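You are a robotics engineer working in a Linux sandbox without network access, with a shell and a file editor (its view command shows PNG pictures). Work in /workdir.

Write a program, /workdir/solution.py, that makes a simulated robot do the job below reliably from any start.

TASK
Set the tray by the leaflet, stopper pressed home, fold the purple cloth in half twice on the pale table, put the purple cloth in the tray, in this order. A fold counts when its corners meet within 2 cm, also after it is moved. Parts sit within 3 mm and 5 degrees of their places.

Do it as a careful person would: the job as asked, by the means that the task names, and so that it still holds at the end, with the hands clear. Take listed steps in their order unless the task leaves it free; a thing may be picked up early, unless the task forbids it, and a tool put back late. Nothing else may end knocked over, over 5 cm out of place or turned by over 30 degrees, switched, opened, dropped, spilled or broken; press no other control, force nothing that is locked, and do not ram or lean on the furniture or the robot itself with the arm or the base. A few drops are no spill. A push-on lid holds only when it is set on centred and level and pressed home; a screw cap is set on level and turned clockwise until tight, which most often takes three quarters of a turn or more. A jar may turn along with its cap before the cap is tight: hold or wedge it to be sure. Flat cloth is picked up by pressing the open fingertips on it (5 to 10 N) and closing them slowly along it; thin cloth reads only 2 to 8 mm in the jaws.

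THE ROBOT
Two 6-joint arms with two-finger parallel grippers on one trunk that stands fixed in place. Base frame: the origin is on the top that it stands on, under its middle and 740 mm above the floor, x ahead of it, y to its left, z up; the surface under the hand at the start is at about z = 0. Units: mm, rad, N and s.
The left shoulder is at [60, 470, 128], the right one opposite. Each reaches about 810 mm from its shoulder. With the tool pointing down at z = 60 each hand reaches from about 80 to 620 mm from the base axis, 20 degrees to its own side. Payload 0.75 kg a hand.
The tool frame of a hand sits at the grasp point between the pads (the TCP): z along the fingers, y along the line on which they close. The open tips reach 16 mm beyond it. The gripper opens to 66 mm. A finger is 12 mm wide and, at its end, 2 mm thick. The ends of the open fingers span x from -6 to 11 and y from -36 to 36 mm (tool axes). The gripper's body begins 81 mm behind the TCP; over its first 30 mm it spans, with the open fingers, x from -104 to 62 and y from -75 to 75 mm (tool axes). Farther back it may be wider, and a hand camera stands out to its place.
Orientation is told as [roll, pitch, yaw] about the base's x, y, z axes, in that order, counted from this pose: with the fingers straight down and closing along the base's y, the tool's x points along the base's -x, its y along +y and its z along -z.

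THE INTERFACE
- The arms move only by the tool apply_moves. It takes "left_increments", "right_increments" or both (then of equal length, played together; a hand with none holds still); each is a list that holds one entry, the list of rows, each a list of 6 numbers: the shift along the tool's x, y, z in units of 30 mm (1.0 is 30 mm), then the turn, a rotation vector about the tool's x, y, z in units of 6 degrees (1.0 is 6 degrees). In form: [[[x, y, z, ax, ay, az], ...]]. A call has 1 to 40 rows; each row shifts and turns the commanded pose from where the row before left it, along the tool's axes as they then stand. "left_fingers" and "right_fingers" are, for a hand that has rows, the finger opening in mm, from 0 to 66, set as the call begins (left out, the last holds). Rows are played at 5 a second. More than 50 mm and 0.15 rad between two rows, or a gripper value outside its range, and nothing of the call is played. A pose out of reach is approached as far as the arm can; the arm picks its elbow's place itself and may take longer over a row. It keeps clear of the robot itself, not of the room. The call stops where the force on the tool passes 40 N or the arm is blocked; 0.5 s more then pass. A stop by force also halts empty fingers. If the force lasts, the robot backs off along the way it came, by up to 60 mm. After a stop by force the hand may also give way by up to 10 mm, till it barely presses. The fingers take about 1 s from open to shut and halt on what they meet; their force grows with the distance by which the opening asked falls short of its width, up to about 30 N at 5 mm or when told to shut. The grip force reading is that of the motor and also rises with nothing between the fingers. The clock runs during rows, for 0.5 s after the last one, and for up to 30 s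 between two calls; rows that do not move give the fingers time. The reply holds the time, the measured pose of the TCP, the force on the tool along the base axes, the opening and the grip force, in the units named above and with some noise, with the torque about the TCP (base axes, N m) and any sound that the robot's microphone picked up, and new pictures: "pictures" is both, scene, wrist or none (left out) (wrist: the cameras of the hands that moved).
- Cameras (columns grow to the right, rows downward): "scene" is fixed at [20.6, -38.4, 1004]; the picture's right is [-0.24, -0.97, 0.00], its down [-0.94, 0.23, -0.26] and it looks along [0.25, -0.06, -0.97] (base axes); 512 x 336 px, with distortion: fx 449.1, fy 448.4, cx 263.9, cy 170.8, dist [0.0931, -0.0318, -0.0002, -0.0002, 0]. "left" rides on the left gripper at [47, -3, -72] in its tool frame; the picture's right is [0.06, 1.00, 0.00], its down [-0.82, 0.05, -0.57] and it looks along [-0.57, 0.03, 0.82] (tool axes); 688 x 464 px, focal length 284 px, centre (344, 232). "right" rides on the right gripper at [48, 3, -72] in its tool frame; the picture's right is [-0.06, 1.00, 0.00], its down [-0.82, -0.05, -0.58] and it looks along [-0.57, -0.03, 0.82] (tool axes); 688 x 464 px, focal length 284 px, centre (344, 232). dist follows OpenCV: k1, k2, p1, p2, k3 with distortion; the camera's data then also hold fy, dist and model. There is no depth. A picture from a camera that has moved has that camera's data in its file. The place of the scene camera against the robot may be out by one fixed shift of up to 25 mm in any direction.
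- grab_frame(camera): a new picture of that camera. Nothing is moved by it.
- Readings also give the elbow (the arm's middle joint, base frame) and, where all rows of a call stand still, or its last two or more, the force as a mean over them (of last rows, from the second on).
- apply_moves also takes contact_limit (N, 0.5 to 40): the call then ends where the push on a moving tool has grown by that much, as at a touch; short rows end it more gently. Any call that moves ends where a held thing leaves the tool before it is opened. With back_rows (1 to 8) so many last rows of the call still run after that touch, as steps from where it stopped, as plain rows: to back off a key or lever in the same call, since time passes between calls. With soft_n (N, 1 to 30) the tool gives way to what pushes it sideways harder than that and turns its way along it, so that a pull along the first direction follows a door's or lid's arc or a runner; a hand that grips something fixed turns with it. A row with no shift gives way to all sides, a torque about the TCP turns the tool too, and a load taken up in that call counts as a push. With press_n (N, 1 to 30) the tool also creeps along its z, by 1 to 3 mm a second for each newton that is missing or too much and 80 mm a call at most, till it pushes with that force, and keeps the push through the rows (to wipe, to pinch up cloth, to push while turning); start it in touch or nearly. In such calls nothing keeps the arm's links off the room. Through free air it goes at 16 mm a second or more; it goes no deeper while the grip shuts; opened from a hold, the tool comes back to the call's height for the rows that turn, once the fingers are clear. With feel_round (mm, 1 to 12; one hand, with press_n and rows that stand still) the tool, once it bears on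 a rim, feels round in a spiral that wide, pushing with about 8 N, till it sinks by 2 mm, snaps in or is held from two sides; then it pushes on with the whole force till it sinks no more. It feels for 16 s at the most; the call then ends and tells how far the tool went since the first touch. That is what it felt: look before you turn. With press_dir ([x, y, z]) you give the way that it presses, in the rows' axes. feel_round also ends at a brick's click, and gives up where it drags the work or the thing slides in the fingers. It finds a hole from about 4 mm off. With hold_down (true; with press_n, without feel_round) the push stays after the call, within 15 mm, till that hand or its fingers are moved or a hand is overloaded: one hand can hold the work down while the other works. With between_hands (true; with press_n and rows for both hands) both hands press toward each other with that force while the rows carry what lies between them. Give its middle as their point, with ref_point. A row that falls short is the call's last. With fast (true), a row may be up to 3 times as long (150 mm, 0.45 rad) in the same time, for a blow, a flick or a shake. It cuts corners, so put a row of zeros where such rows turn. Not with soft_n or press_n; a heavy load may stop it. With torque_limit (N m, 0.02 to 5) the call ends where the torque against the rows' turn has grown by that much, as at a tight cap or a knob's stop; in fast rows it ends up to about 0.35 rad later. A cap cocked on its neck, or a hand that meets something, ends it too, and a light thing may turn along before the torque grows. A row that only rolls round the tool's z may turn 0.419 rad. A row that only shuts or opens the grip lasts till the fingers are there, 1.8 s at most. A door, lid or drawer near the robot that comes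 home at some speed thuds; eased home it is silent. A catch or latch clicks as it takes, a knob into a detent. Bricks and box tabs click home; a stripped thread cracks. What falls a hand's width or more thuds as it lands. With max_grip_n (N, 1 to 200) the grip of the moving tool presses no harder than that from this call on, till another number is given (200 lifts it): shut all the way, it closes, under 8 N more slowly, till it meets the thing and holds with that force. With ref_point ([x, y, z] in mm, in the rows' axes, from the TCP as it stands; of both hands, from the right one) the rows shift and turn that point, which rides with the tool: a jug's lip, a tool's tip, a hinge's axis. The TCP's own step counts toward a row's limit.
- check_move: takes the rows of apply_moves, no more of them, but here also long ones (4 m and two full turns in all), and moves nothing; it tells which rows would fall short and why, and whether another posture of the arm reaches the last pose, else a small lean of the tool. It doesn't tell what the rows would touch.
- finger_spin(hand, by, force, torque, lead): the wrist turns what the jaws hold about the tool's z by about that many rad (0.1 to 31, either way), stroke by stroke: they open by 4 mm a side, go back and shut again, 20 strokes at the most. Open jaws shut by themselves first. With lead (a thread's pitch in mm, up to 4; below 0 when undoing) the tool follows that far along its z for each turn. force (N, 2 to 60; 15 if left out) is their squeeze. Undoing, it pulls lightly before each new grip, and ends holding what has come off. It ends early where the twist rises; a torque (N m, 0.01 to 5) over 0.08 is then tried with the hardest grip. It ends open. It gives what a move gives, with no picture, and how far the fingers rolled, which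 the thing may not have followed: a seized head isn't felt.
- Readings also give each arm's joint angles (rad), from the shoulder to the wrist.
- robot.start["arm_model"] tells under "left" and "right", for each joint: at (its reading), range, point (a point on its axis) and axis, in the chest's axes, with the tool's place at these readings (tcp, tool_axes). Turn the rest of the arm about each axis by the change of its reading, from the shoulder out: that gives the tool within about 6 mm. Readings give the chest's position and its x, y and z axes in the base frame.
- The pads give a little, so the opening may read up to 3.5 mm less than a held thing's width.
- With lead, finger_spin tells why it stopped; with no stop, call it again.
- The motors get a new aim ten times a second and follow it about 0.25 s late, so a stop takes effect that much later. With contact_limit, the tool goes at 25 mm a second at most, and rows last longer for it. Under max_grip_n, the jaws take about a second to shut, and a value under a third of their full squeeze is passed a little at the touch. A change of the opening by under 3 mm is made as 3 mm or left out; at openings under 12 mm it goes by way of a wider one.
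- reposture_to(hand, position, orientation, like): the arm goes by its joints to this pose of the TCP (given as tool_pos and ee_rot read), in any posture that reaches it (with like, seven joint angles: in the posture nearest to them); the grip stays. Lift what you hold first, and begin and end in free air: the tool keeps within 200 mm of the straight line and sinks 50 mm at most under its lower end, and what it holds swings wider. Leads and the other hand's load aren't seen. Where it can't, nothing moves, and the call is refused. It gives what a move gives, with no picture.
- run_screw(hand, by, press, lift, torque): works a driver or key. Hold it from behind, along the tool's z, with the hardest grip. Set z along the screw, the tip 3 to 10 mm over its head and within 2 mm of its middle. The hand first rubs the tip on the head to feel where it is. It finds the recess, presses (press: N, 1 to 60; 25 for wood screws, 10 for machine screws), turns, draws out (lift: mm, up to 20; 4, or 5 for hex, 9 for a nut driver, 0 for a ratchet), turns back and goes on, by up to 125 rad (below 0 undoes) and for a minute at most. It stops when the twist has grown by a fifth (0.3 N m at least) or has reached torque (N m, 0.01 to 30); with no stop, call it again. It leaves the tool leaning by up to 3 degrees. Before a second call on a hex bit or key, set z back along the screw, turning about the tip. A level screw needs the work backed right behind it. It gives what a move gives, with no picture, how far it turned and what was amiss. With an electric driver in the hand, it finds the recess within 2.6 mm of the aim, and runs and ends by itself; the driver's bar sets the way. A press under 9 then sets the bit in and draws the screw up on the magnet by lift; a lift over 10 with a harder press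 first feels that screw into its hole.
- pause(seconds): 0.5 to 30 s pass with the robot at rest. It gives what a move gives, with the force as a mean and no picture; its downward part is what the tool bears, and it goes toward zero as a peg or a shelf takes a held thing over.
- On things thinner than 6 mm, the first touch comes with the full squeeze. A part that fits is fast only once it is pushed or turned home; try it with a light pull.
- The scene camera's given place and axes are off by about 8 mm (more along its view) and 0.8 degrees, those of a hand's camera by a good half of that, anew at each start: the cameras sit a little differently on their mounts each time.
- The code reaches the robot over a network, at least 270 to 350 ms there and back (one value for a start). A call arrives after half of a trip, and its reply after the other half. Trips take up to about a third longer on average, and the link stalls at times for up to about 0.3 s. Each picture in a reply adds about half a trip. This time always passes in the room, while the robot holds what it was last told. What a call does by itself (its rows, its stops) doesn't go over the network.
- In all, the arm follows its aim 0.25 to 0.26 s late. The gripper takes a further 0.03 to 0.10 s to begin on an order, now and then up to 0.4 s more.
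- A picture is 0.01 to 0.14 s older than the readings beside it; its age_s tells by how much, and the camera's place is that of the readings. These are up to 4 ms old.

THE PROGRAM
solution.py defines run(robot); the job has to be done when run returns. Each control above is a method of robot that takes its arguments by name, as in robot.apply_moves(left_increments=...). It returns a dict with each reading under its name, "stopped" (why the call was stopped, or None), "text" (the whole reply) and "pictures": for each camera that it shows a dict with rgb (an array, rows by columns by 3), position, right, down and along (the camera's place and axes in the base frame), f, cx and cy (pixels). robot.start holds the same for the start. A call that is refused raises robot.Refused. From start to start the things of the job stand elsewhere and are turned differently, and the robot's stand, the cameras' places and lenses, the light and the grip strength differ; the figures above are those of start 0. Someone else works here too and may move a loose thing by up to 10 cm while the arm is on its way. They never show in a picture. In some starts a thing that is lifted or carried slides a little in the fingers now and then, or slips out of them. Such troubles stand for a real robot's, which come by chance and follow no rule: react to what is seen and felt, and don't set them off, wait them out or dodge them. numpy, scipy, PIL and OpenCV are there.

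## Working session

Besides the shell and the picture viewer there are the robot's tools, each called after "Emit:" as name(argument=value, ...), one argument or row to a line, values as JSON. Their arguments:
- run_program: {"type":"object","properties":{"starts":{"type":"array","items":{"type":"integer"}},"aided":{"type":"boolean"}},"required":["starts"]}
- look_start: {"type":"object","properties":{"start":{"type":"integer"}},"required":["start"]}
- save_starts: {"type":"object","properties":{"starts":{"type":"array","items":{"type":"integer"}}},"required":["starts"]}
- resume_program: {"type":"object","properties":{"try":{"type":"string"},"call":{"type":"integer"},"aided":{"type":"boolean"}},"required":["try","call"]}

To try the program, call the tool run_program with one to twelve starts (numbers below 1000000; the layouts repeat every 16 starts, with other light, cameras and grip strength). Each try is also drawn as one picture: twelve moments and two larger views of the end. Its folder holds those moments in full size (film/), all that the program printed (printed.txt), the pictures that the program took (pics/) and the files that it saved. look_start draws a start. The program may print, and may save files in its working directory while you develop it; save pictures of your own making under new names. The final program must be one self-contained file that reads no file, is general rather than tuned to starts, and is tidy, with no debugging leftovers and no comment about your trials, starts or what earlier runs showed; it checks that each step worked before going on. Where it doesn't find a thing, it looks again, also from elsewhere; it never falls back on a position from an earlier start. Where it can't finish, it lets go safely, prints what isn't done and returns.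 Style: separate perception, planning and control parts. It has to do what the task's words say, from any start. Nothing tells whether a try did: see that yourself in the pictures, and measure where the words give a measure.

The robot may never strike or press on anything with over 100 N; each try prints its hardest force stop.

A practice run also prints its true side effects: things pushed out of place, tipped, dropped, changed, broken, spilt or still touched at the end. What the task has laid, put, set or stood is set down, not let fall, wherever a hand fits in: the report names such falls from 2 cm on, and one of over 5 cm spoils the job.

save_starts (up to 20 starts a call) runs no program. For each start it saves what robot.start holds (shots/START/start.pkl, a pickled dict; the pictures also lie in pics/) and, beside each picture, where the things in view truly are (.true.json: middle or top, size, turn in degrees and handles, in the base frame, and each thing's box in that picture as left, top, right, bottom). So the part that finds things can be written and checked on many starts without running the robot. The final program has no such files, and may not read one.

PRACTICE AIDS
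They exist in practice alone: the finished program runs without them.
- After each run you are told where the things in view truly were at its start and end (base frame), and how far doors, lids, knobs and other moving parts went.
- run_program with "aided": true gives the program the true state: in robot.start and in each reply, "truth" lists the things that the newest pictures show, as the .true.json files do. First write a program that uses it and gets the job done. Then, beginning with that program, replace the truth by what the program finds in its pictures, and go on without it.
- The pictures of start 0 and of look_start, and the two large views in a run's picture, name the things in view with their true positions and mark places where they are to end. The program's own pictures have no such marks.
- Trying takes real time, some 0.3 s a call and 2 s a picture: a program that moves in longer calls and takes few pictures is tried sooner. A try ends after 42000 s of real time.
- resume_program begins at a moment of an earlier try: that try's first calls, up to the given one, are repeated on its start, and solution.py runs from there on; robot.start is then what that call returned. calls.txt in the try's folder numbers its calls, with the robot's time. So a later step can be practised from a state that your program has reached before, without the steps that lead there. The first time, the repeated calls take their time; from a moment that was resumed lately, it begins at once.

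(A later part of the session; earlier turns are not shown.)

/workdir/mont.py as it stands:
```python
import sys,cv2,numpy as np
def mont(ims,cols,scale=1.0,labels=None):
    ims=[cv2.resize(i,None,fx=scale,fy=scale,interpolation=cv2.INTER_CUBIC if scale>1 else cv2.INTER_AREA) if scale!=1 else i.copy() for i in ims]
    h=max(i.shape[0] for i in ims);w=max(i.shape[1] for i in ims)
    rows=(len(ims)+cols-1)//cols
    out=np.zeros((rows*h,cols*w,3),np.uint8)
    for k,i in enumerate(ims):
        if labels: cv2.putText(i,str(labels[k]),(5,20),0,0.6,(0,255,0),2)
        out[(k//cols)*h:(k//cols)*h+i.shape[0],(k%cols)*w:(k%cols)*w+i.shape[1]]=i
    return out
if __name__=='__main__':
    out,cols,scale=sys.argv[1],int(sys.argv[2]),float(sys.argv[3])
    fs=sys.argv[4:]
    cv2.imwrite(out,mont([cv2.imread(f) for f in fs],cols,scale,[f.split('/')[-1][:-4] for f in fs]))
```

View /workdir/v/a.png

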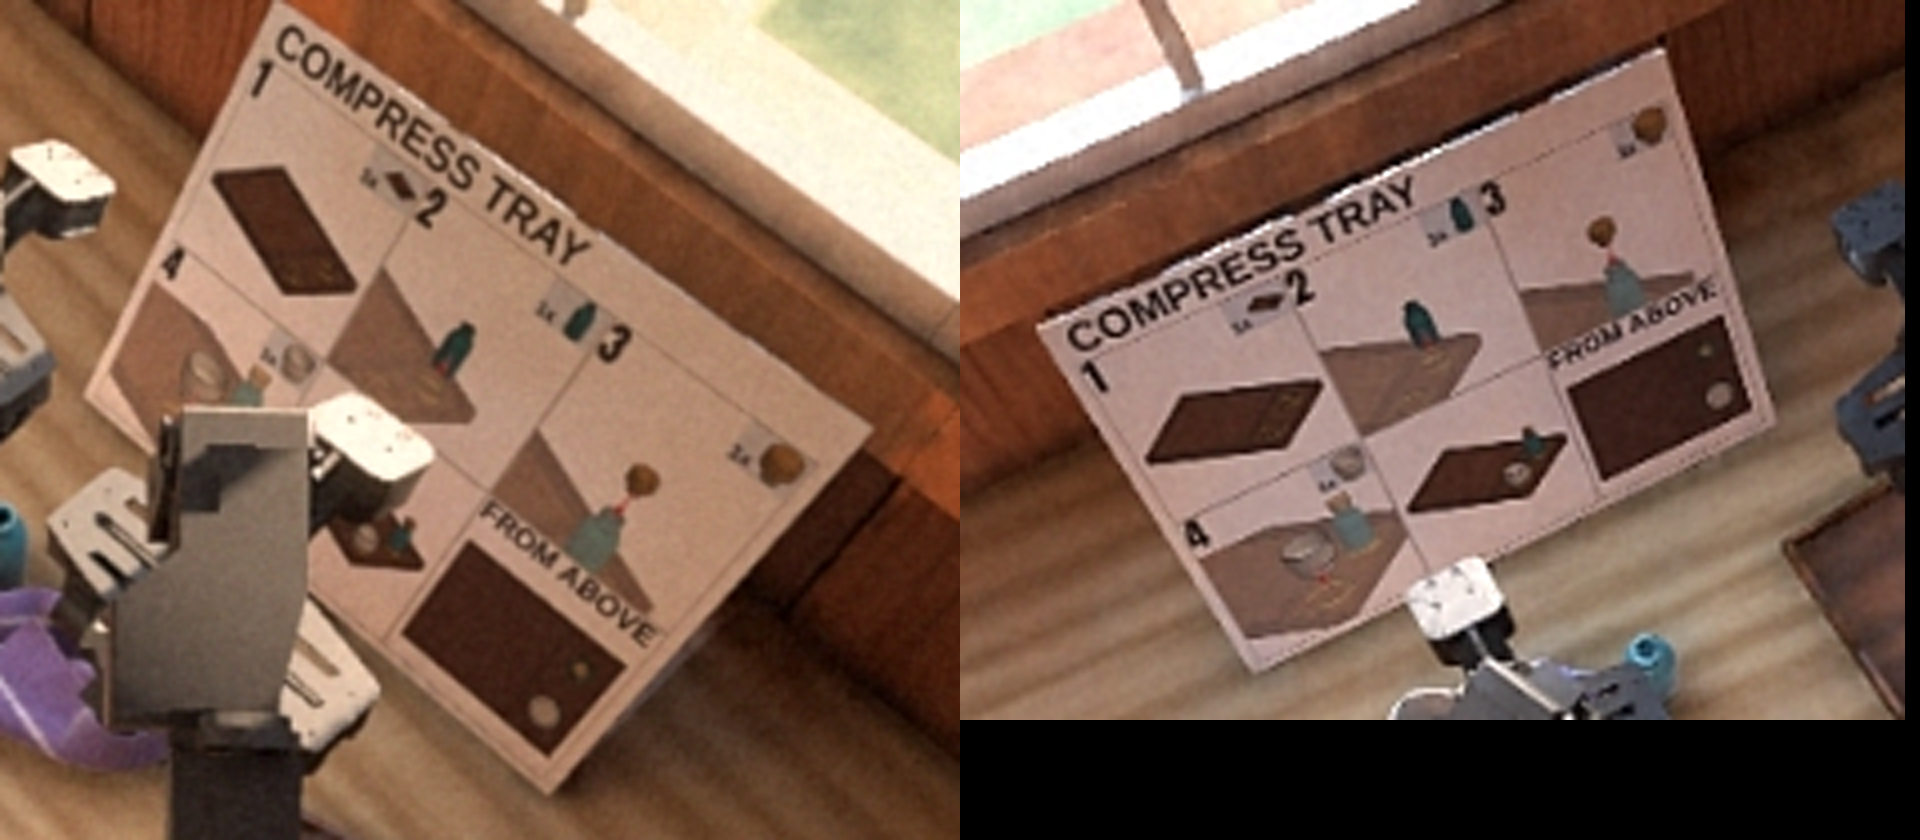

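View /workdir/v/b.png

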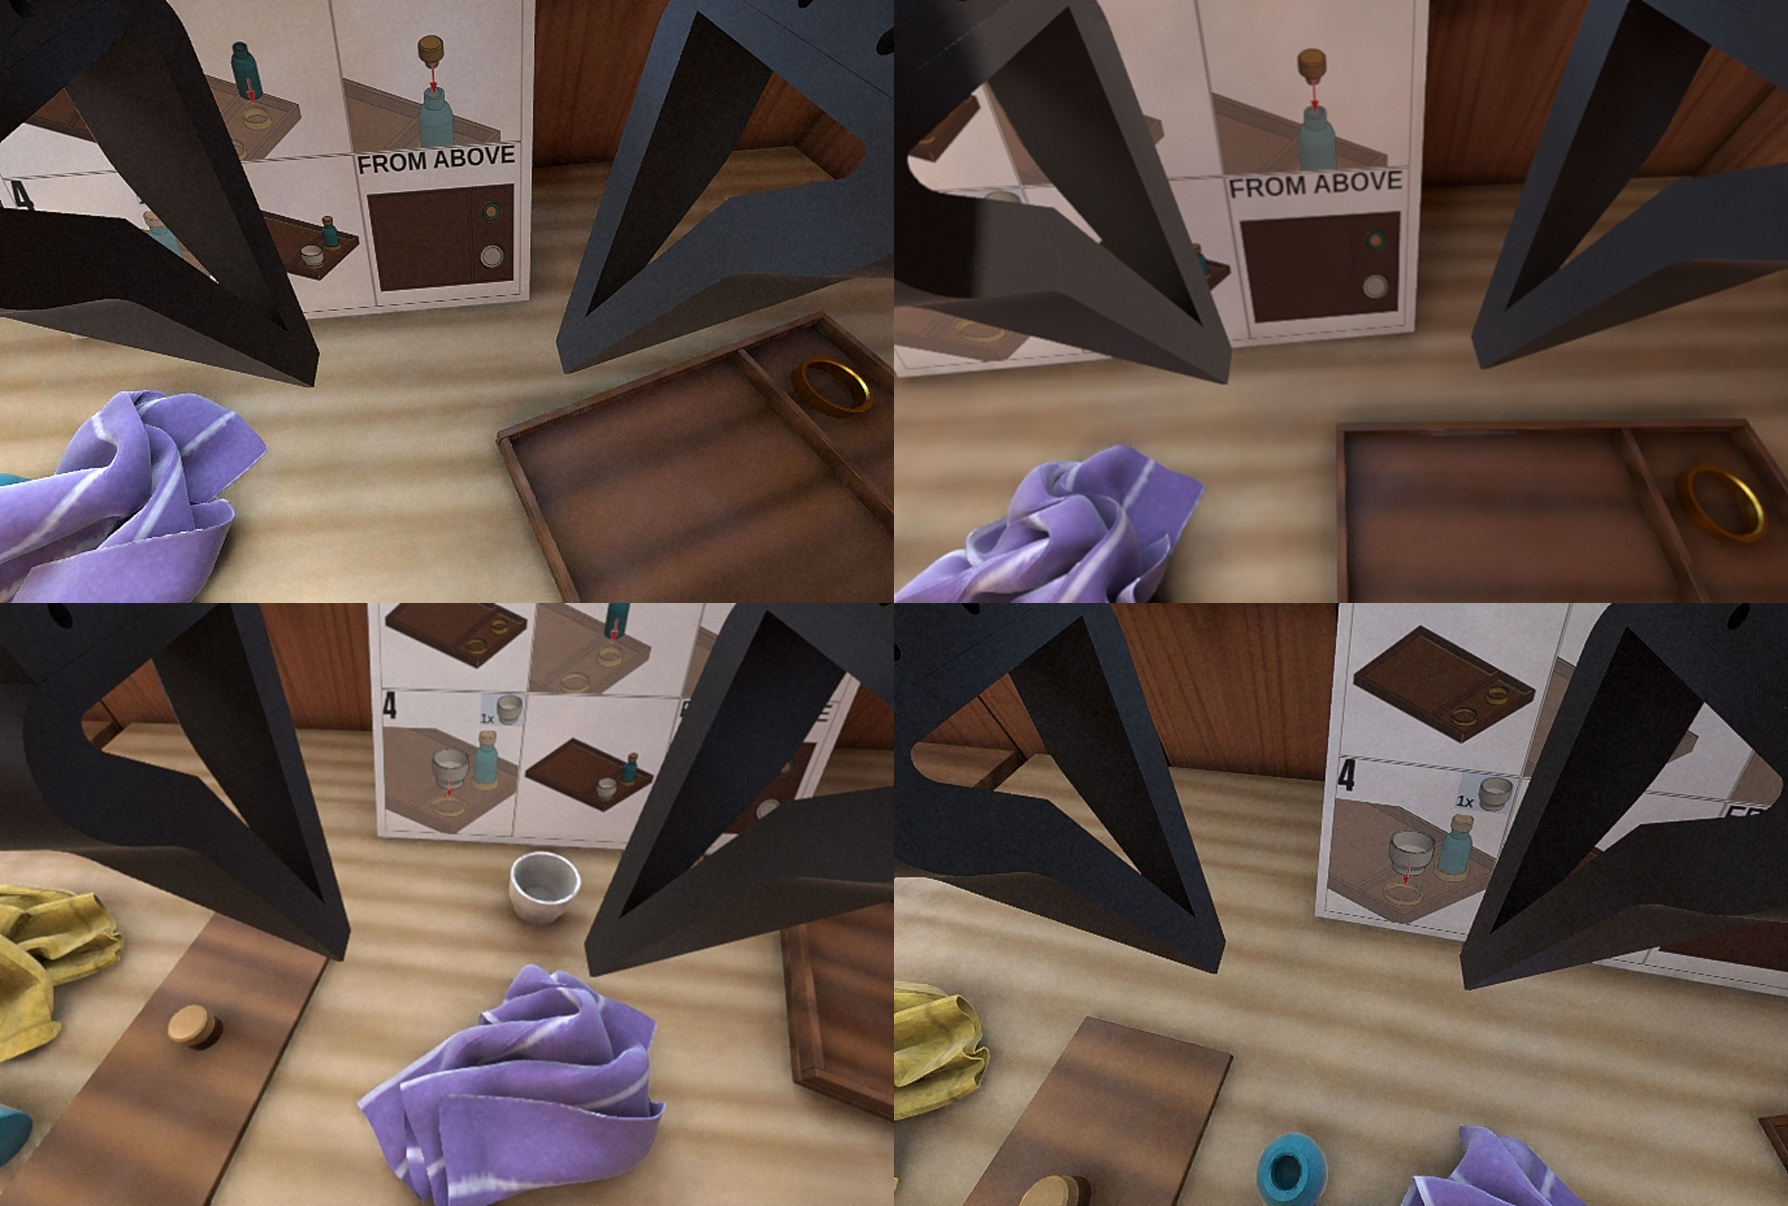

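```bash
cd /workdir; python3 -m pip list 2>/dev/null | head -50; python3 --version; which gcc g++ cc; df -h . | tail -1
cat > solution.py <<'E'
import numpy as np, pickle, time
from scipy.spatial.transform import Rotation as Rot
R0=np.diag([-1.,1,-1])
def rot(rpy): return Rot.from_euler('xyz',rpy).as_matrix()@R0
LOG=[]
def run(robot):
    s=robot.start
    cmd={h:(np.array(s[h+'_tool_pos']),rot(s[h+'_ee_rot'])) for h in('left','right')}
    def go(goals,**kw):
        n=1
        for h,(p,R) in goals.items():
            n=max(n,int(np.ceil(np.linalg.norm(np.array(p)-cmd[h][0])/30)),int(np.ceil(Rot.from_matrix(cmd[h][1].T@R).magnitude()/0.13)))
        args={}
        for h,(p,R) in goals.items():
            p0,Ra=cmd[h]; rv=Rot.from_matrix(Ra.T@R).as_rotvec()/n; dp=(np.array(p)-p0)/n
            rows=[];Rc=Ra
            for i in range(n):
                rows.append([*(Rc.T@dp/30),*(rv/np.radians(6))]); Rc=Rc@Rot.from_rotvec(rv).as_matrix()
            rows+=[[0]*6]*2
            args[h+'_increments']=[[list(map(float,r)) for r in rows]]
            cmd[h]=(np.array(p,float),R)
        t=time.time()
        r=robot.apply_moves(**args,**kw)
        print('t',r['clock'],'real',round(time.time()-t,1),r['stopped'])
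        for h in goals:
            print(' ',h,'cmd',cmd[h][0],'err',np.round(np.array(r[h+'_tool_pos'])-cmd[h][0],1),'rot err',np.round(np.degrees(Rot.from_matrix(rot(r[h+'_ee_rot'])@cmd[h][1].T).as_rotvec()),1),'F',r[h+'_wrist_force'],r[h+'_joint angles'])
        LOG.append(r)
        return r
    r=go({'left':([300,150,250],rot([0,0,0])),'right':([300,-300,250],rot([0,0,0]))},pictures='both')
    print(r['text']); print(r.keys())
    go({'left':([300,150,250],rot([0,0,0])),'right':([300,-300,250],rot([0,0,0]))})
    go({'left':([300,150,250],rot([0,0,0])),'right':([300,-300,250],rot([0,0,0]))})
    for k in range(5):
        go({'right':([300+2*k,-300,250],rot([0,0,0]))})
    for k in range(5):
        go({'right':([308-2*k,-300,250],rot([0,0,0]))})
    go({'left':([300,150,250],rot([0,0.5,0])),'right':([300,-350,250],rot([0,0.5,0]))},pictures='wrist')
    go({'left':([300,100,250],rot([0,0.5,-1.])),'right':([300,-300,250],rot([0,0.5,1.]))},pictures='wrist')
    go({'left':([300,200,150],rot([0,0,-1.])),'right':([350,-350,150],rot([0,0,0]))},pictures='both',left_fingers=0,right_fingers=30)
    r=robot.grab_frame(camera='left'); print(r.keys(), r['text'])
    try:
        r=robot.check_move(right_increments=[[[0,10,0,0,0,0],[0,10,0,0,0,0]]]); print(r)
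    except Exception as e: print(e)
    pickle.dump(LOG,open('log.pkl','wb'))
E
```

```text
Python 3.13.15
/dev/vda        252G  1.4G   80G   2% /which: no gcc in (/usr/local/sbin:/usr/local/bin:/usr/sbin:/usr/bin:/sbin:/bin)
which: no g++ in (/usr/local/sbin:/usr/local/bin:/usr/sbin:/usr/bin:/sbin:/bin)
which: no cc in (/usr/local/sbin:/usr/local/bin:/usr/sbin:/usr/bin:/sbin:/bin)
```

Emit:
run_program(
  starts=[0],
  aided=true,
)

```text
start 0: the program ran to its end; ended at 28 s after 18 calls; force stops 0; side effects: none; picture: runs/002_start0/film.png
truly, at the start (base frame, mm): compress tray middle [320.0, -365.0, 11.0], turned -94.0 degrees; teal flask middle [435.0, 15.0, 36.0], turned 173.0 degrees; dipping bowl middle [394.0, 180.0, 25.0], turned 92.0 degrees; cork stopper middle [317.0, 234.0, 21.0], turned -66.0 degrees; purple cloth middle [379.0, -25.0, 21.0], its own corners [[407.0, 13.0, 3.0], [388.0, -100.0, 1.0], [336.0, 37.0, 21.0], [369.0, 97.0, 2.0]], 22% lying open; pale table top [335.0, -60.0, 0.0], turned -90.0 degrees; tray top [324.0, -320.0, 8.0], turned -94.0 degrees; leaflet middle [593.0, -53.0, 133.0], turned -95.0 degrees; small board middle [308.0, 230.0, 10.0], turned -66.0 degrees; yellow t-shirt middle [324.0, 445.0, 35.0], its own corners (two of the hem, then the upper outer ends) [[263.0, 443.0, 2.0], [320.0, 448.0, 1.0], [357.0, 352.0, 1.0], [280.0, 516.0, 1.0]], the middle of its top edge [407.0, 431.0, 2.0], 19% lying open
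truly, at the end (base frame, mm): compress tray middle [320.0, -365.0, 11.0], turned -94.0 degrees; teal flask middle [435.0, 15.0, 36.0], turned 173.0 degrees; dipping bowl middle [394.0, 180.0, 25.0], turned 92.0 degrees; cork stopper middle [317.0, 234.0, 21.0], turned -66.0 degrees; purple cloth middle [379.0, -25.0, 21.0], its own corners [[407.0, 13.0, 3.0], [388.0, -100.0, 1.0], [336.0, 37.0, 21.0], [369.0, 97.0, 2.0]], 22% lying open; pale table top [335.0, -60.0, 0.0], turned -90.0 degrees; tray top [324.0, -320.0, 8.0], turned -94.0 degrees; small board middle [308.0, 230.0, 10.0], turned -66.0 degrees; yellow t-shirt middle [324.0, 445.0, 35.0], its own corners (two of the hem, then the upper outer ends) [[263.0, 443.0, 2.0], [320.0, 448.0, 1.0], [357.0, 352.0, 1.0], [280.0, 516.0, 1.0]], the middle of its top edge [407.0, 431.0, 2.0], 19% lying open; leaflet middle [593.0, -53.0, 133.0], turned -95.0 degrees
md [ 300. -300.  250.] err [ -1.9 -34.1   1. ] rot err [  0.4  -0.1 -36.4] F [-5.5, -3.8, -5.0] [0.478, 0.028, 0.0, 1.541, 0.065, 2.063, 0.127]
t 27.0 real 2.3 None
  left cmd [300. 200. 150.] err [-62.2  11.3  -3.1] rot err [-0.2  0.3 39.3] F [3.1, -6.6, 2.4] [0.965, -0.11, 0.0, 1.972, 0.007, 1.278, 0.649]
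  right cmd [ 350. -350.  150.] err [-38.6 -49.1  -1.5] rot err [  0.2   0.9 -35.5] F [5.7, 1.6, 0.9] [0.267, -0.274, 0.0, 2.131, 0.012, 1.297, 0.881]
dict_keys(['stopped', 'text', 'taken', 'truth', 'pictures']) taken
{'stopped': None, 'text': 'right hand would fall short: row 2 (row 2: the arm is stretched; short by 263.0 mm and 0.0 rad; no clear posture reaches the last pose from here)', 'right hand would fall short': 'row 2 (row 2: the arm is stretched; short by 263.0 mm and 0.0 rad; no clear posture reaches the last pose from here)', 'truth': [{'name': 'compress tray', 'centre': [320.0, -365.0, 11.0], 'size': [300.0, 210.0, 22.0], 'yaw': -94.0, 'tilt': 0, 'foot_top_z': [0.0, 22.0]}, {'name': 'teal flask', 'centre': [435.0, 15.0, 36.0], 'size': [36.0, 36.0, 72.0], 'yaw': 173.0, 'tilt': 0, 'foot_top_z': [0.0, 72.0]}, {'name': 'dipping bowl', 'centre': [394.0, 180.0, 25.0], 'size': [58.0, 58.0, 42.0], 'yaw': 92.0, 'tilt': 12, 'foot_top_z': [-3.0, 54.0]}, {'name': 'cork stopper', 'centre': [317.0, 234.0, 21.0], 'size': [25.0, 25.0, 22.0], 'yaw': -66.0, 'tilt': 0, 'foot_top_z': [10.0, 33.0]}, {'name': 'purple cloth', 'centre': [379.0, -25.0, 21.0], 'corners': [[286.0, 13.0, 11.0], [365.0, -100.0, 5.0], [445.0, -55.0, 3.0], [369.0, 97.0, 2.0]], 'top_z': 65.0, 'own_corners': [[407.0, 13.0, 3.0], [388.0, -100.0, 1.0], [336.0, 37.0, 21.0], [369.0, 97.0, 2.0]], 'lies_open': 0.22}, {'name': 'pale table', 'top': [335.0, -60.0, 0.0], 'size': [1250.0, 810.0], 'yaw': -90.0}, {'name': 'tray', 'top': [324.0, -320.0, 8.0], 'size': [198.0, 198.0], 'yaw': -94.0}, {'name': 'small board', 'centre': [308.0, 230.0, 10.0], 'size': [120.0, 220.0, 20.0], 'yaw': -66.0, 'tilt': 0, 'foot_top_z': [0.0, 20.0]}, {'name': 'yellow t-shirt', 'centre': [324.0, 445.0, 35.0], 'corners': [[231.0, 511.0, 3.0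], [295.0, 351.0, 2.0], [412.0, 381.0, 26.0], [353.0, 539.0, 2.0]], 'top_z': 122.0, 'own_corners': [[263.0, 443.0, 2.0], [320.0, 448.0, 1.0], [357.0, 352.0, 1.0], [280.0, 516.0, 1.0]], 'lies_open': 0.19, 'neck': [407.0, 431.0, 2.0]}, {'name': 'leaflet', 'centre': [593.0, -53.0, 133.0], 'size': [420.0, 193.0, 265.0], 'yaw': -95.0, 'tilt': 0, 'foot_top_z': [0.0, 265.0]}], 'pictures': {}}
```

```bash
cd /workdir; ls -R runs | head -50; cat runs/002_start0/printed.txt; cat runs/002_start0/calls.txt | cut -c1-200
```

```text
runs:
002_start0

runs/002_start0:
calls.txt
film
film.png
log.pkl
pics
printed.txt
solution.py

runs/002_start0/film:
00_0s.png
01_2s.png
02_2s.png
03_8s.png
04_8s.png
05_14s.png
06_14s.png
07_20s.png
08_20s.png
09_27s.png
10_27s.png
11_28s.png

runs/002_start0/pics:
000_left.json
000_left.png
000_right.json
000_right.png
000_scene.json
000_scene.png
001_left.json
001_left.png
001_right.json
001_right.png
001_scene.json
001_scene.png
017_left.json
017_left.png
017_right.json
017_right.png
018_left.json
018_left.png
018_right.json
018_right.png
019_left.json
019_left.png
019_right.json
t 2.1 real 1.8 None
  left cmd [300. 150. 250.] err [ 0.3 -1.1 -5.7] rot err [ 0.5  0.4 -0. ] F [5.3, -8.4, 4.3] [0.929, 0.154, 0.0, 1.321, 0.0, 1.679, 0.927]
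  right cmd [ 300. -300.  250.] err [ 3.5  3.  -2.4] rot err [-0.2  0.5  0. ] F [6.3, 4.6, 3.7] [0.616, -0.194, 0.0, 1.719, 0.003, 1.625, 0.614]
clock: 2.1
left_tool_pos: [300.3, 148.9, 244.3]
left_ee_rot: [0.009, 0.007, 0.0]
left_wrist_force: [5.3, -8.4, 4.3]
left_mean force: [5.79, -7.78, 4.5]
left_ft_torque: [0.12, 0.18, 0.02]
left_opening: 65.9
left_finger_force: 0.1
left_joint angles: [0.929, 0.154, 0.0, 1.321, 0.0, 1.679, 0.927]
left_elbow: [122.8, 385.9, 415.0]
right_tool_pos: [303.5, -297.0, 247.6]
right_ee_rot: [-0.003, 0.009, 0.0]
right_wrist_force: [6.3, 4.6, 3.7]
right_mean force: [5.71, 3.68, 2.54]
right_ft_torque: [0.13, -0.13, 0.03]
right_opening: 65.9
right_finger_force: 0.0
right_joint angles: [0.616, -0.194, 0.0, 1.719, 0.003, 1.625, 0.614]
right_elbow: [60.7, -470.0, 433.9]
left joints allow a turn about the tool's z of: [3.84, -2.094]
right joints allow a turn about the tool's z of: [2.443, -3.665]
chest position: [-0.0, -0.1, 127.7]
chest axes: [[1.0, 0.0, 0.0], [0.0, 1.0, 0.0], [0.0, 0.0, 1.0]]
dict_keys(['stopped', 'text', 'clock', 'left_tool_pos', 'left_ee_rot', 'left_wrist_force', 'left_mean force', 'left_ft_torque', 'left_opening', 'left_finger_force', 'left_joint angles', 'left_elbow', 'right_tool_pos', 'right_ee_rot', 'right_wrist_force', 'right_mean force', 'right_ft_torque', 'right_opening', 'right_finger_force', 'right_joint angles', 'right_elbow', "left joints allow a turn about the tool's z of", "right joints allow a turn about the tool's z of", 'chest position', 'chest axes', 'truth', 'pictures'])
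t 4.0 real 0.9 None
  left cmd [300. 150. 250.] err [ 0.3 -1.1 -5.7] rot err [ 0.5  0.4 -0. ] F [5.8, -8.1, 4.1] [0.929, 0.154, 0.0, 1.321, 0.0, 1.679, 0.927]
  right cmd [ 300. -300.  250.] err [ 3.5  3.  -2.4] rot err [-0.2  0.5  0. ] F [5.2, 4.8, 2.4] [0.616, -0.194, 0.0, 1.719, 0.003, 1.625, 0.614]
t 5.5 real 0.7 None
  left cmd [300. 150. 250.] err [ 0.3 -1.1 -5.7] rot err [ 0.5  0.4 -0. ] F [6.2, -8.5, 5.4] [0.929, 0.154, 0.0, 1.321, 0.0, 1.679, 0.927]
  right cmd [ 300. -300.  250.] err [ 3.5  3.  -2.4] rot err [-0.2  0.5  0. ] F [5.8, 3.8, 2.7] [0.616, -0.194, 0.0, 1.719, 0.003, 1.625, 0.614]
t 6.9 real 0.7 None
  right cmd [ 300. -300.  250.] err [ 3.5  3.  -2.4] rot err [-0.2  0.5  0. ] F [6.5, 4.3, 2.6] [0.616, -0.194, 0.0, 1.719, 0.003, 1.625, 0.614]
t 8.3 real 0.7 None
  right cmd [ 302. -300.  250.] err [ 1.5  3.  -2.4] rot err [-0.2  0.5  0.1] F [2.9, 3.3, 1.3] [0.616, -0.194, 0.0, 1.719, 0.003, 1.625, 0.614]
t 9.8 real 0.8 None
  right cmd [ 304. -300.  250.] err [ 0.5  1.6 -2.1] rot err [-0.2  0.5  0.1] F [1.0, 1.3, 0.7] [0.609, -0.194, 0.0, 1.719, 0.003, 1.625, 0.607]
t 11.2 real 0.7 None
  right cmd [ 306. -300.  250.] err [-1.3  0.5 -2.2] rot err [-0.1  0.5  0.1] F [-1.5, -0.7, -4.2] [0.607, -0.194, 0.0, 1.719, 0.003, 1.625, 0.606]
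t 12.6 real 0.7 None
  right cmd [ 308. -300.  250.] err [-1.7  0.2 -1.2] rot err [-0.   0.3  0.1] F [-4.0, -1.4, -4.1] [0.602, -0.194, 0.0, 1.716, 0.003, 1.625, 0.6]
t 14.1 real 0.7 None
  right cmd [ 308. -300.  250.] err [-1.7  0.2 -1.2] rot err [-0.   0.3  0.1] F [-3.3, -2.6, -4.4] [0.602, -0.194, 0.0, 1.716, 0.003, 1.625, 0.6]
t 15.5 real 0.8 None
  right cmd [ 306. -300.  250.] err [ 0.3  0.2 -1.2] rot err [-0.   0.3  0.1] F [0.2, 0.8, -0.9] [0.602, -0.194, 0.0, 1.716, 0.003, 1.625, 0.6]
t 16.9 real 0.7 None
  right cmd [ 304. -300.  250.] err [ 2.1  0.5 -1.1] rot err [0.  0.3 0. ] F [3.0, 1.9, 0.2] [0.604, -0.194, 0.0, 1.716, 0.003, 1.625, 0.602]
t 18.4 real 0.7 None
  right cmd [ 302. -300.  250.] err [ 2.4  0.8 -2.7] rot err [-0.2  0.6  0. ] F [6.1, 3.3, 3.0] [0.607, -0.194, 0.0, 1.721, 0.003, 1.625, 0.606]
t 19.8 real 0.7 None
  right cmd [ 300. -300.  250.] err [ 2.1  0.7 -2.3] rot err [-0.2  0.5  0. ] F [6.0, 3.9, 3.5] [0.613, -0.201, 0.0, 1.728, 0.003, 1.625, 0.611]
t 21.8 real 1.7 None
  left cmd [300. 150. 250.] err [-1.6  2.6  3.2] rot err [-0.5 -0.6 -0.2] F [-9.1, 7.8, -6.2] [0.759, 0.361, 0.0, 1.07, 0.38, 2.046, 0.871]
  right cmd [ 300. -350.  250.] err [-2.  -1.1  0.9] rot err [ 0.5 -0.5  0.2] F [-7.2, -1.9, -5.1] [0.342, -0.023, 0.0, 1.602, 0.183, 2.023, 0.377]
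t 23.6 real 1.4 None
  left cmd [300. 100. 250.] err [-1.6 37.3  1.8] rot err [-0.7 -0.1 40.1] F [-9.2, 9.4, -7.0] [0.831, 0.49, 0.0, 0.867, 0.304, 2.19, 0.651]
  right cmd [ 300. -300.  250.] err [ -1.9 -34.1   1. ] rot err [  0.4  -0.1 -36.4] F [-5.5, -3.8, -5.0] [0.478, 0.028, 0.0, 1.541, 0.065, 2.063, 0.127]
t 27.0 real 2.3 None
  left cmd [300. 200. 150.] err [-62.2  11.3  -3.1] rot err [-0.2  0.3 39.3] F [3.1, -6.6, 2.4] [0.965, -0.11, 0.0, 1.972, 0.007, 1.278, 0.649]
  right cmd [ 350. -350.  150.] err [-38.6 -49.1  -1.5] rot err [  0.2   0.9 -35.5] F [5.7, 1.6, 0.9] [0.267, -0.274, 0.0, 2.131, 0.012, 1.297, 0.881]
dict_keys(['stopped', 'text', 'taken', 'truth', 'pictures']) taken
{'stopped': None, 'text': 'right hand would fall short: row 2 (row 2: the arm is stretched; short by 263.0 mm and 0.0 rad; no clear posture reaches the last pose from here)', 'right hand would fall short': 'row 2 (row 2: the arm is stretched; short by 263.0 mm and 0.0 rad; no clear posture reaches the last pose from here)', 'truth': [{'name': 'compress tray', 'centre': [320.0, -365.0, 11.0], 'size': [300.0, 210.0, 22.0], 'yaw': -94.0, 'tilt': 0, 'foot_top_z': [0.0, 22.0]}, {'name': 'teal flask', 'centre': [435.0, 15.0, 36.0], 'size': [36.0, 36.0, 72.0], 'yaw': 173.0, 'tilt': 0, 'foot_top_z': [0.0, 72.0]}, {'name': 'dipping bowl', 'centre': [394.0, 180.0, 25.0], 'size': [58.0, 58.0, 42.0], 'yaw': 92.0, 'tilt': 12, 'foot_top_z': [-3.0, 54.0]}, {'name': 'cork stopper', 'centre': [317.0, 234.0, 21.0], 'size': [25.0, 25.0, 22.0], 'yaw': -66.0, 'tilt': 0, 'foot_top_z': [10.0, 33.0]}, {'name': 'purple cloth', 'centre': [379.0, -25.0, 21.0], 'corners': [[286.0, 13.0, 11.0], [365.0, -100.0, 5.0], [445.0, -55.0, 3.0], [369.0, 97.0, 2.0]], 'top_z': 65.0, 'own_corners': [[407.0, 13.0, 3.0], [388.0,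 -100.0, 1.0], [336.0, 37.0, 21.0], [369.0, 97.0, 2.0]], 'lies_open': 0.22}, {'name': 'pale table', 'top': [335.0, -60.0, 0.0], 'size': [1250.0, 810.0], 'yaw': -90.0}, {'name': 'tray', 'top': [324.0, -320.0, 8.0], 'size': [198.0, 198.0], 'yaw': -94.0}, {'name': 'small board', 'centre': [308.0, 230.0, 10.0], 'size': [120.0, 220.0, 20.0], 'yaw': -66.0, 'tilt': 0, 'foot_top_z': [0.0, 20.0]}, {'name': 'yellow t-shirt', 'centre': [324.0, 445.0, 35.0], 'corners': [[231.0, 511.0, 3.0], [295.0, 351.0, 2.0], [412.0, 381.0, 26.0], [353.0, 539.0, 2.0]], 'top_z': 122.0, 'own_corners': [[263.0, 443.0, 2.0], [320.0, 448.0, 1.0], [357.0, 352.0, 1.0], [280.0, 516.0, 1.0]], 'lies_open': 0.19, 'neck': [407.0, 431.0, 2.0]}, {'name': 'leaflet', 'centre': [593.0, -53.0, 133.0], 'size': [420.0, 193.0, 265.0], 'yaw': -95.0, 'tilt': 0, 'foot_top_z': [0.0, 265.0]}], 'pictures': {}}
1 2.1 s apply_moves
2 4.0 s apply_moves
3 5.5 s apply_moves
4 6.9 s apply_moves
5 8.3 s apply_moves
6 9.8 s apply_moves
7 11.2 s apply_moves
8 12.6 s apply_moves
9 14.1 s apply_moves
10 15.5 s apply_moves
11 16.9 s apply_moves
12 18.4 s apply_moves
13 19.8 s apply_moves
14 21.8 s apply_moves
15 23.6 s apply_moves
16 27.0 s apply_moves
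17 27.8 s grab_frame
18 28.3 s check_move
```

View /workdir/runs/002_start0/film.png

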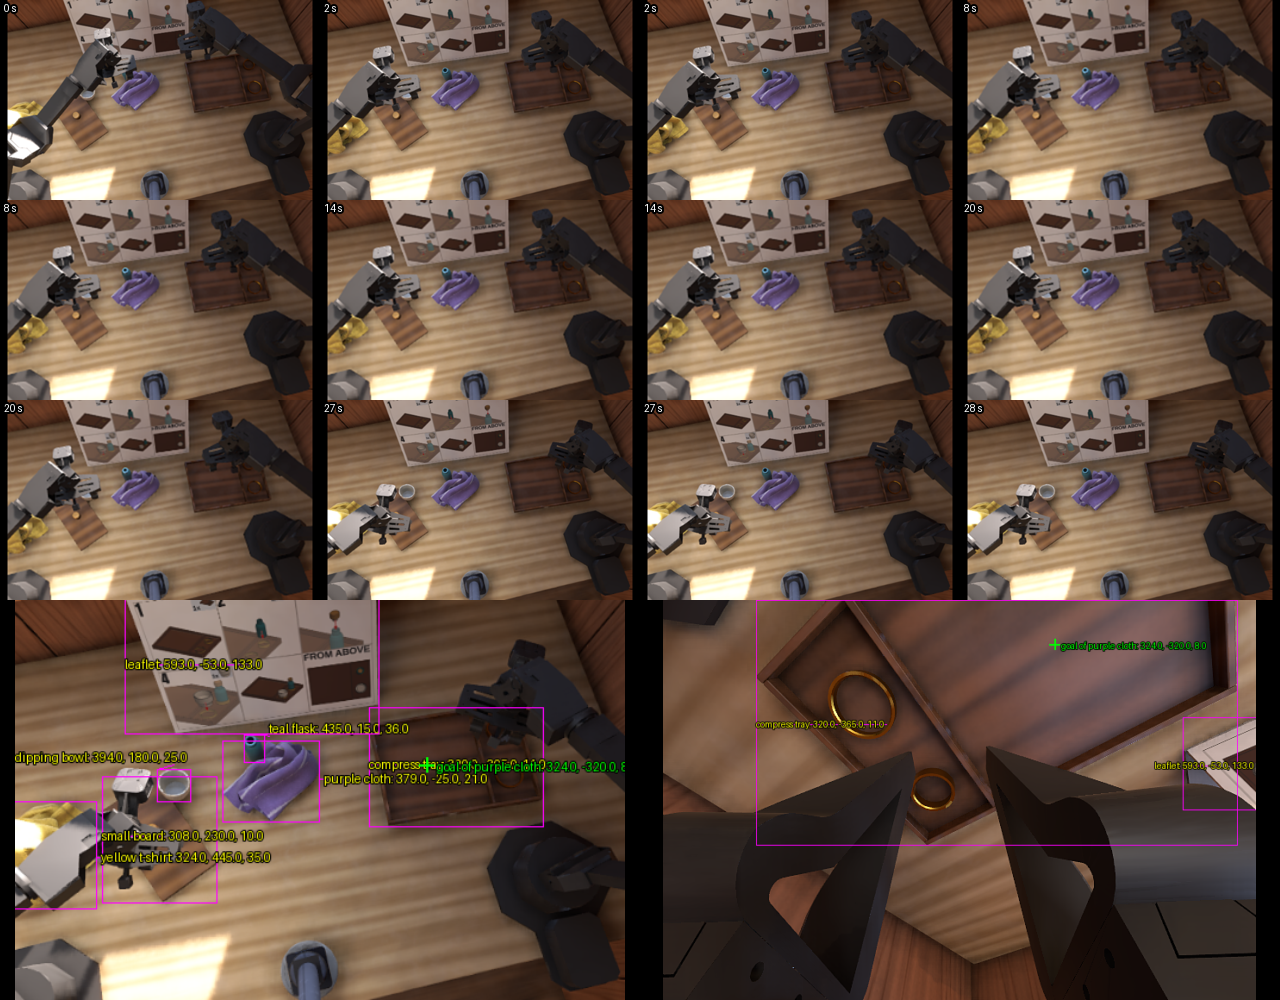

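```bash
cd /workdir; python3 -c "
import pickle
L=pickle.load(open('runs/002_start0/log.pkl','rb'))
print(L[-2]['text']); print([k for k in L[-2] if k not in L[-1]])
print(L[-1]['text'])
"
```

```text
clock: 23.6
left_tool_pos: [298.4, 137.3, 251.8]
left_ee_rot: [-0.009, 0.491, -0.305]
left_wrist_force: [-9.2, 9.4, -7.0]
left_ft_torque: [-0.15, -0.12, 0.03]
left_opening: 65.9
left_finger_force: 0.0
left_joint angles: [0.831, 0.49, 0.0, 0.867, 0.304, 2.19, 0.651]
left_elbow: [191.1, 327.0, 364.8]
left hand out of reach, approached as far as the arm can: row 3 (row 3: joint 5 at its end (1 is at the shoulder); short by 4.0 mm and 0.07 rad)
right_tool_pos: [298.1, -334.1, 251.0]
right_ee_rot: [0.004, 0.494, 0.367]
right_wrist_force: [-5.5, -3.8, -5.0]
right_ft_torque: [0.12, -0.16, -0.01]
right_opening: 65.9
right_finger_force: 0.0
right_joint angles: [0.478, 0.028, 0.0, 1.541, 0.065, 2.063, 0.127]
right_elbow: [119.9, -439.0, 425.9]
left joints allow a turn about the tool's z of: [3.665, -2.269]
right joints allow a turn about the tool's z of: [2.793, -3.142]
chest position: [-0.0, -0.1, 127.7]
chest axes: [[1.0, 0.0, 0.0], [0.0, 1.0, 0.0], [0.0, 0.0, 1.0]]
['left hand out of reach, approached as far as the arm can']
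clock: 27.0
left_tool_pos: [237.8, 211.3, 146.9]
left_ee_rot: [-0.005, 0.002, -0.314]
left_wrist_force: [3.1, -6.6, 2.4]
left_mean force: [4.66, -5.71, 1.64]
left_ft_torque: [0.15, 0.13, 0.02]
left_opening: 0.0
left_finger_force: 23.3
left_joint angles: [0.965, -0.11, 0.0, 1.972, 0.007, 1.278, 0.649]
left_elbow: [74.9, 449.0, 433.1]
right_tool_pos: [311.4, -399.1, 148.5]
right_ee_rot: [-0.002, 0.015, -0.62]
right_wrist_force: [5.7, 1.6, 0.9]
right_mean force: [6.17, 2.35, 1.4]
right_ft_torque: [0.01, 0.15, 0.01]
right_opening: 30.0
right_finger_force: 0.0
right_joint angles: [0.267, -0.274, 0.0, 2.131, 0.012, 1.297, 0.881]
right_elbow: [37.0, -475.9, 433.0]
left joints allow a turn about the tool's z of: [3.665, -2.269]
right joints allow a turn about the tool's z of: [2.094, -3.84]
chest position: [-0.0, -0.1, 127.7]
chest axes: [[1.0, 0.0, 0.0], [0.0, 1.0, 0.0], [0.0, 0.0, 1.0]]
```

```bash
cd /workdir; cat > kin0.py <<'E'
import numpy as np,pickle
from scipy.spatial.transform import Rotation as Rot
R0=np.diag([-1.,1,-1])
def rot(rpy): return Rot.from_euler('xyz',rpy).as_matrix()@R0
def fk(m,q,chest):
    R=np.eye(3);t=np.zeros(3)
    for j in range(7):
        a=np.array(m['axis'][j]);p=np.array(m['point'][j])
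        if not a.any(): continue
        Rj=Rot.from_rotvec(a/np.linalg.norm(a)*(q[j]-m['at'][j])).as_matrix()
        t=t+R@(p-Rj@p);R=R@Rj
    return R@np.array(m['tcp'])+t+chest,R@np.array(m['tool_axes']).T
if __name__=='__main__':
    s=pickle.load(open('shots/0/start.pkl','rb'))
    L=pickle.load(open('runs/002_start0/log.pkl','rb'))
    for r in [s,L[0],*L[-3:]]:
        for h in('left','right'):
            p,R=fk(s['arm_model'][h],r[h+'_joint angles'],[0,0,128.])
            print(h,np.round(p-r[h+'_tool_pos'],1),np.round(np.degrees(Rot.from_matrix(R@rot(r[h+'_ee_rot']).T).as_rotvec()),2))
            if h in r['pictures']:
                c=r['pictures'][h];Rt=rot(r[h+'_ee_rot'])
                print('   cam',np.round(Rt.T@(c['position']-r[h+'_tool_pos']),1),np.round(Rt.T@np.c_[c['right'],c['down'],c['along']],3).T.tolist(),c['f'],c['cx'],c['cy'])
    for i in range(0,16,3):
        s=pickle.load(open(f'shots/{i}/start.pkl','rb'))
        for h in('left','right'):
            m=s['arm_model'][h]
            p,R=fk(m,np.zeros(7),[0,0,128.]);print(i,h,np.round(p,1),np.round(R,3).tolist())
            c=s['pictures'][h];Rt=rot(s[h+'_ee_rot'])
            print('   cam',np.round(Rt.T@(c['position']-s[h+'_tool_pos']),1),np.round(Rt.T@np.c_[c['right'],c['down'],c['along']],3).T.tolist(),c['f'],c['cx'],c['cy'],c['rgb'].shape,c.get('dist'))
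E
python3 kin0.py
```

```text
left [0.1 0.5 0.3] [0.02 0.01 0.06]
   cam [ 47.5  -2.7 -71.9] [[0.06, 0.998, 0.0], [-0.816, 0.049, -0.576], [-0.575, 0.035, 0.817]] 284.2 344.0 232.0
right [ 0.1  0.  -0.4] [-0.08  0.05  0.07]
   cam [ 47.8   2.6 -70.4] [[-0.059, 0.998, 0.001], [-0.816, -0.048, -0.576], [-0.575, -0.035, 0.817]] 284.2 344.0 232.0
left [-0.2 -0.1  0. ] [ 0.05 -0.01 -0.06]
   cam [ 47.5  -2.9 -71.8] [[0.06, 0.998, 0.0], [-0.816, 0.049, -0.576], [-0.575, 0.034, 0.817]] 284.2 344.0 232.0
right [-0.1  0.1  0.3] [ 0.03 -0.07  0.08]
   cam [ 47.7   2.6 -70.8] [[-0.059, 0.998, 0.0], [-0.816, -0.048, -0.577], [-0.576, -0.034, 0.817]] 284.2 344.0 232.0
left [0.2 0.4 0.2] [-0.02  0.06  0.09]
   cam [ 47.7  -2.7 -72.1] [[0.06, 0.998, 0.002], [-0.816, 0.05, -0.576], [-0.575, 0.033, 0.818]] 284.2 344.0 232.0
right [-0.3  0.4  0. ] [0.   0.02 0.06]
   cam [ 47.8   3.1 -70.3] [[-0.06, 0.998, 0.001], [-0.816, -0.048, -0.576], [-0.575, -0.035, 0.817]] 284.2 344.0 232.0
left [-0.3 -0.3  0.3] [-0.1  -0.09 -0.14]
   cam [ 47.5  -2.8 -71.9] [[0.06, 0.998, -0.001], [-0.815, 0.048, -0.577], [-0.576, 0.035, 0.817]] 284.2 344.0 232.0
right [-0.2  0.3 -0.1] [ 0.06 -0.    0.02]
   cam [ 47.8   2.6 -70.5] [[-0.06, 0.998, 0.001], [-0.815, -0.049, -0.577], [-0.576, -0.035, 0.817]] 284.2 344.0 232.0
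left [-0.1 -0.1 -0. ] [-0.07  0.03  0.06]
   cam [ 47.5  -2.7 -71.8] [[0.061, 0.998, 0.001], [-0.816, 0.05, -0.577], [-0.576, 0.034, 0.817]] 284.2 344.0 232.0
right [0.3 0.3 0. ] [0.02 0.05 0.11]
   cam [ 47.6   3.  -71. ] [[-0.06, 0.998, -0.001], [-0.817, -0.05, -0.575], [-0.574, -0.033, 0.818]] 284.2 344.0 232.0
0 left [119.5 470.  927.7] [[1.0, 0.001, -0.001], [-0.001, 1.0, -0.0], [0.001, 0.0, 1.0]]
   cam [ 47.5  -2.7 -71.9] [[0.06, 0.998, 0.0], [-0.816, 0.049, -0.576], [-0.575, 0.035, 0.817]] 284.2 344.0 232.0 (464, 688, 3) None
0 right [ 119.5 -470.   927.9] [[1.0, -0.001, -0.001], [0.001, 1.0, -0.0], [0.001, 0.0, 1.0]]
   cam [ 47.8   2.6 -70.4] [[-0.059, 0.998, 0.001], [-0.816, -0.048, -0.576], [-0.575, -0.035, 0.817]] 284.2 344.0 232.0 (464, 688, 3) None
3 left [119.3 470.  927.8] [[1.0, 0.001, -0.001], [-0.001, 1.0, -0.0], [0.001, 0.0, 1.0]]
   cam [ 47.3  -2.6 -72. ] [[0.061, 0.998, 0.001], [-0.817, 0.05, -0.575], [-0.574, 0.034, 0.818]] 284.2 344.0 232.0 (464, 688, 3) None
3 right [ 119.5 -470.   927.8] [[1.0, -0.001, -0.001], [0.001, 1.0, 0.0], [0.001, -0.0, 1.0]]
   cam [ 47.9   2.7 -70.4] [[-0.06, 0.998, 0.0], [-0.816, -0.049, -0.576], [-0.575, -0.034, 0.818]] 284.2 344.0 232.0 (464, 688, 3) None
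6 left [119.6 470.  927.8] [[1.0, 0.001, -0.001], [-0.001, 1.0, 0.0], [0.001, -0.0, 1.0]]
   cam [ 47.4  -2.9 -71.5] [[0.061, 0.998, 0.0], [-0.816, 0.05, -0.575], [-0.574, 0.035, 0.818]] 284.2 344.0 232.0 (464, 688, 3) None
6 right [ 119.4 -470.   927.7] [[1.0, -0.001, -0.001], [0.001, 1.0, 0.0], [0.001, -0.0, 1.0]]
   cam [ 47.5   2.6 -70.5] [[-0.058, 0.998, 0.0], [-0.817, -0.047, -0.574], [-0.573, -0.034, 0.819]] 284.2 344.0 232.0 (464, 688, 3) None
9 left [119.5 470.  927.7] [[1.0, 0.001, -0.001], [-0.001, 1.0, -0.0], [0.001, -0.0, 1.0]]
   cam [ 47.7  -2.8 -71.8] [[0.059, 0.998, -0.0], [-0.817, 0.048, -0.575], [-0.574, 0.034, 0.818]] 284.2 344.0 232.0 (464, 688, 3) None
9 right [ 119.5 -470.   927.7] [[1.0, -0.001, -0.001], [0.001, 1.0, -0.0], [0.001, 0.0, 1.0]]
   cam [ 47.7   2.8 -70.9] [[-0.06, 0.998, -0.001], [-0.818, -0.05, -0.574], [-0.573, -0.034, 0.819]] 284.2 344.0 232.0 (464, 688, 3) None
12 left [119.5 470.  927.9] [[1.0, 0.001, -0.001], [-0.001, 1.0, 0.0], [0.001, -0.0, 1.0]]
   cam [ 47.7  -2.7 -71.7] [[0.06, 0.998, -0.001], [-0.817, 0.048, -0.575], [-0.574, 0.035, 0.818]] 284.2 344.0 232.0 (464, 688, 3) None
12 right [ 119.5 -470.1  927.8] [[1.0, -0.001, -0.001], [0.001, 1.0, -0.0], [0.001, 0.0, 1.0]]
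   cam [ 47.8   2.9 -70.5] [[-0.06, 0.998, -0.002], [-0.818, -0.051, -0.573], [-0.572, -0.033, 0.819]] 284.2 344.0 232.0 (464, 688, 3) None
15 left [119.6 470.  927.8] [[1.0, 0.001, -0.001], [-0.001, 1.0, 0.0], [0.001, -0.0, 1.0]]
   cam [ 47.5  -2.7 -71.7] [[0.058, 0.998, -0.001], [-0.817, 0.047, -0.575], [-0.574, 0.034, 0.818]] 284.2 344.0 232.0 (464, 688, 3) None
15 right [ 119.6 -470.   927.7] [[1.0, -0.001, -0.001], [0.001, 1.0, -0.0], [0.001, 0.0, 1.0]]
   cam [ 48.    2.7 -70.4] [[-0.06, 0.998, -0.001], [-0.816, -0.05, -0.576], [-0.575, -0.034, 0.818]] 284.2 344.0 232.0 (464, 688, 3) None
```

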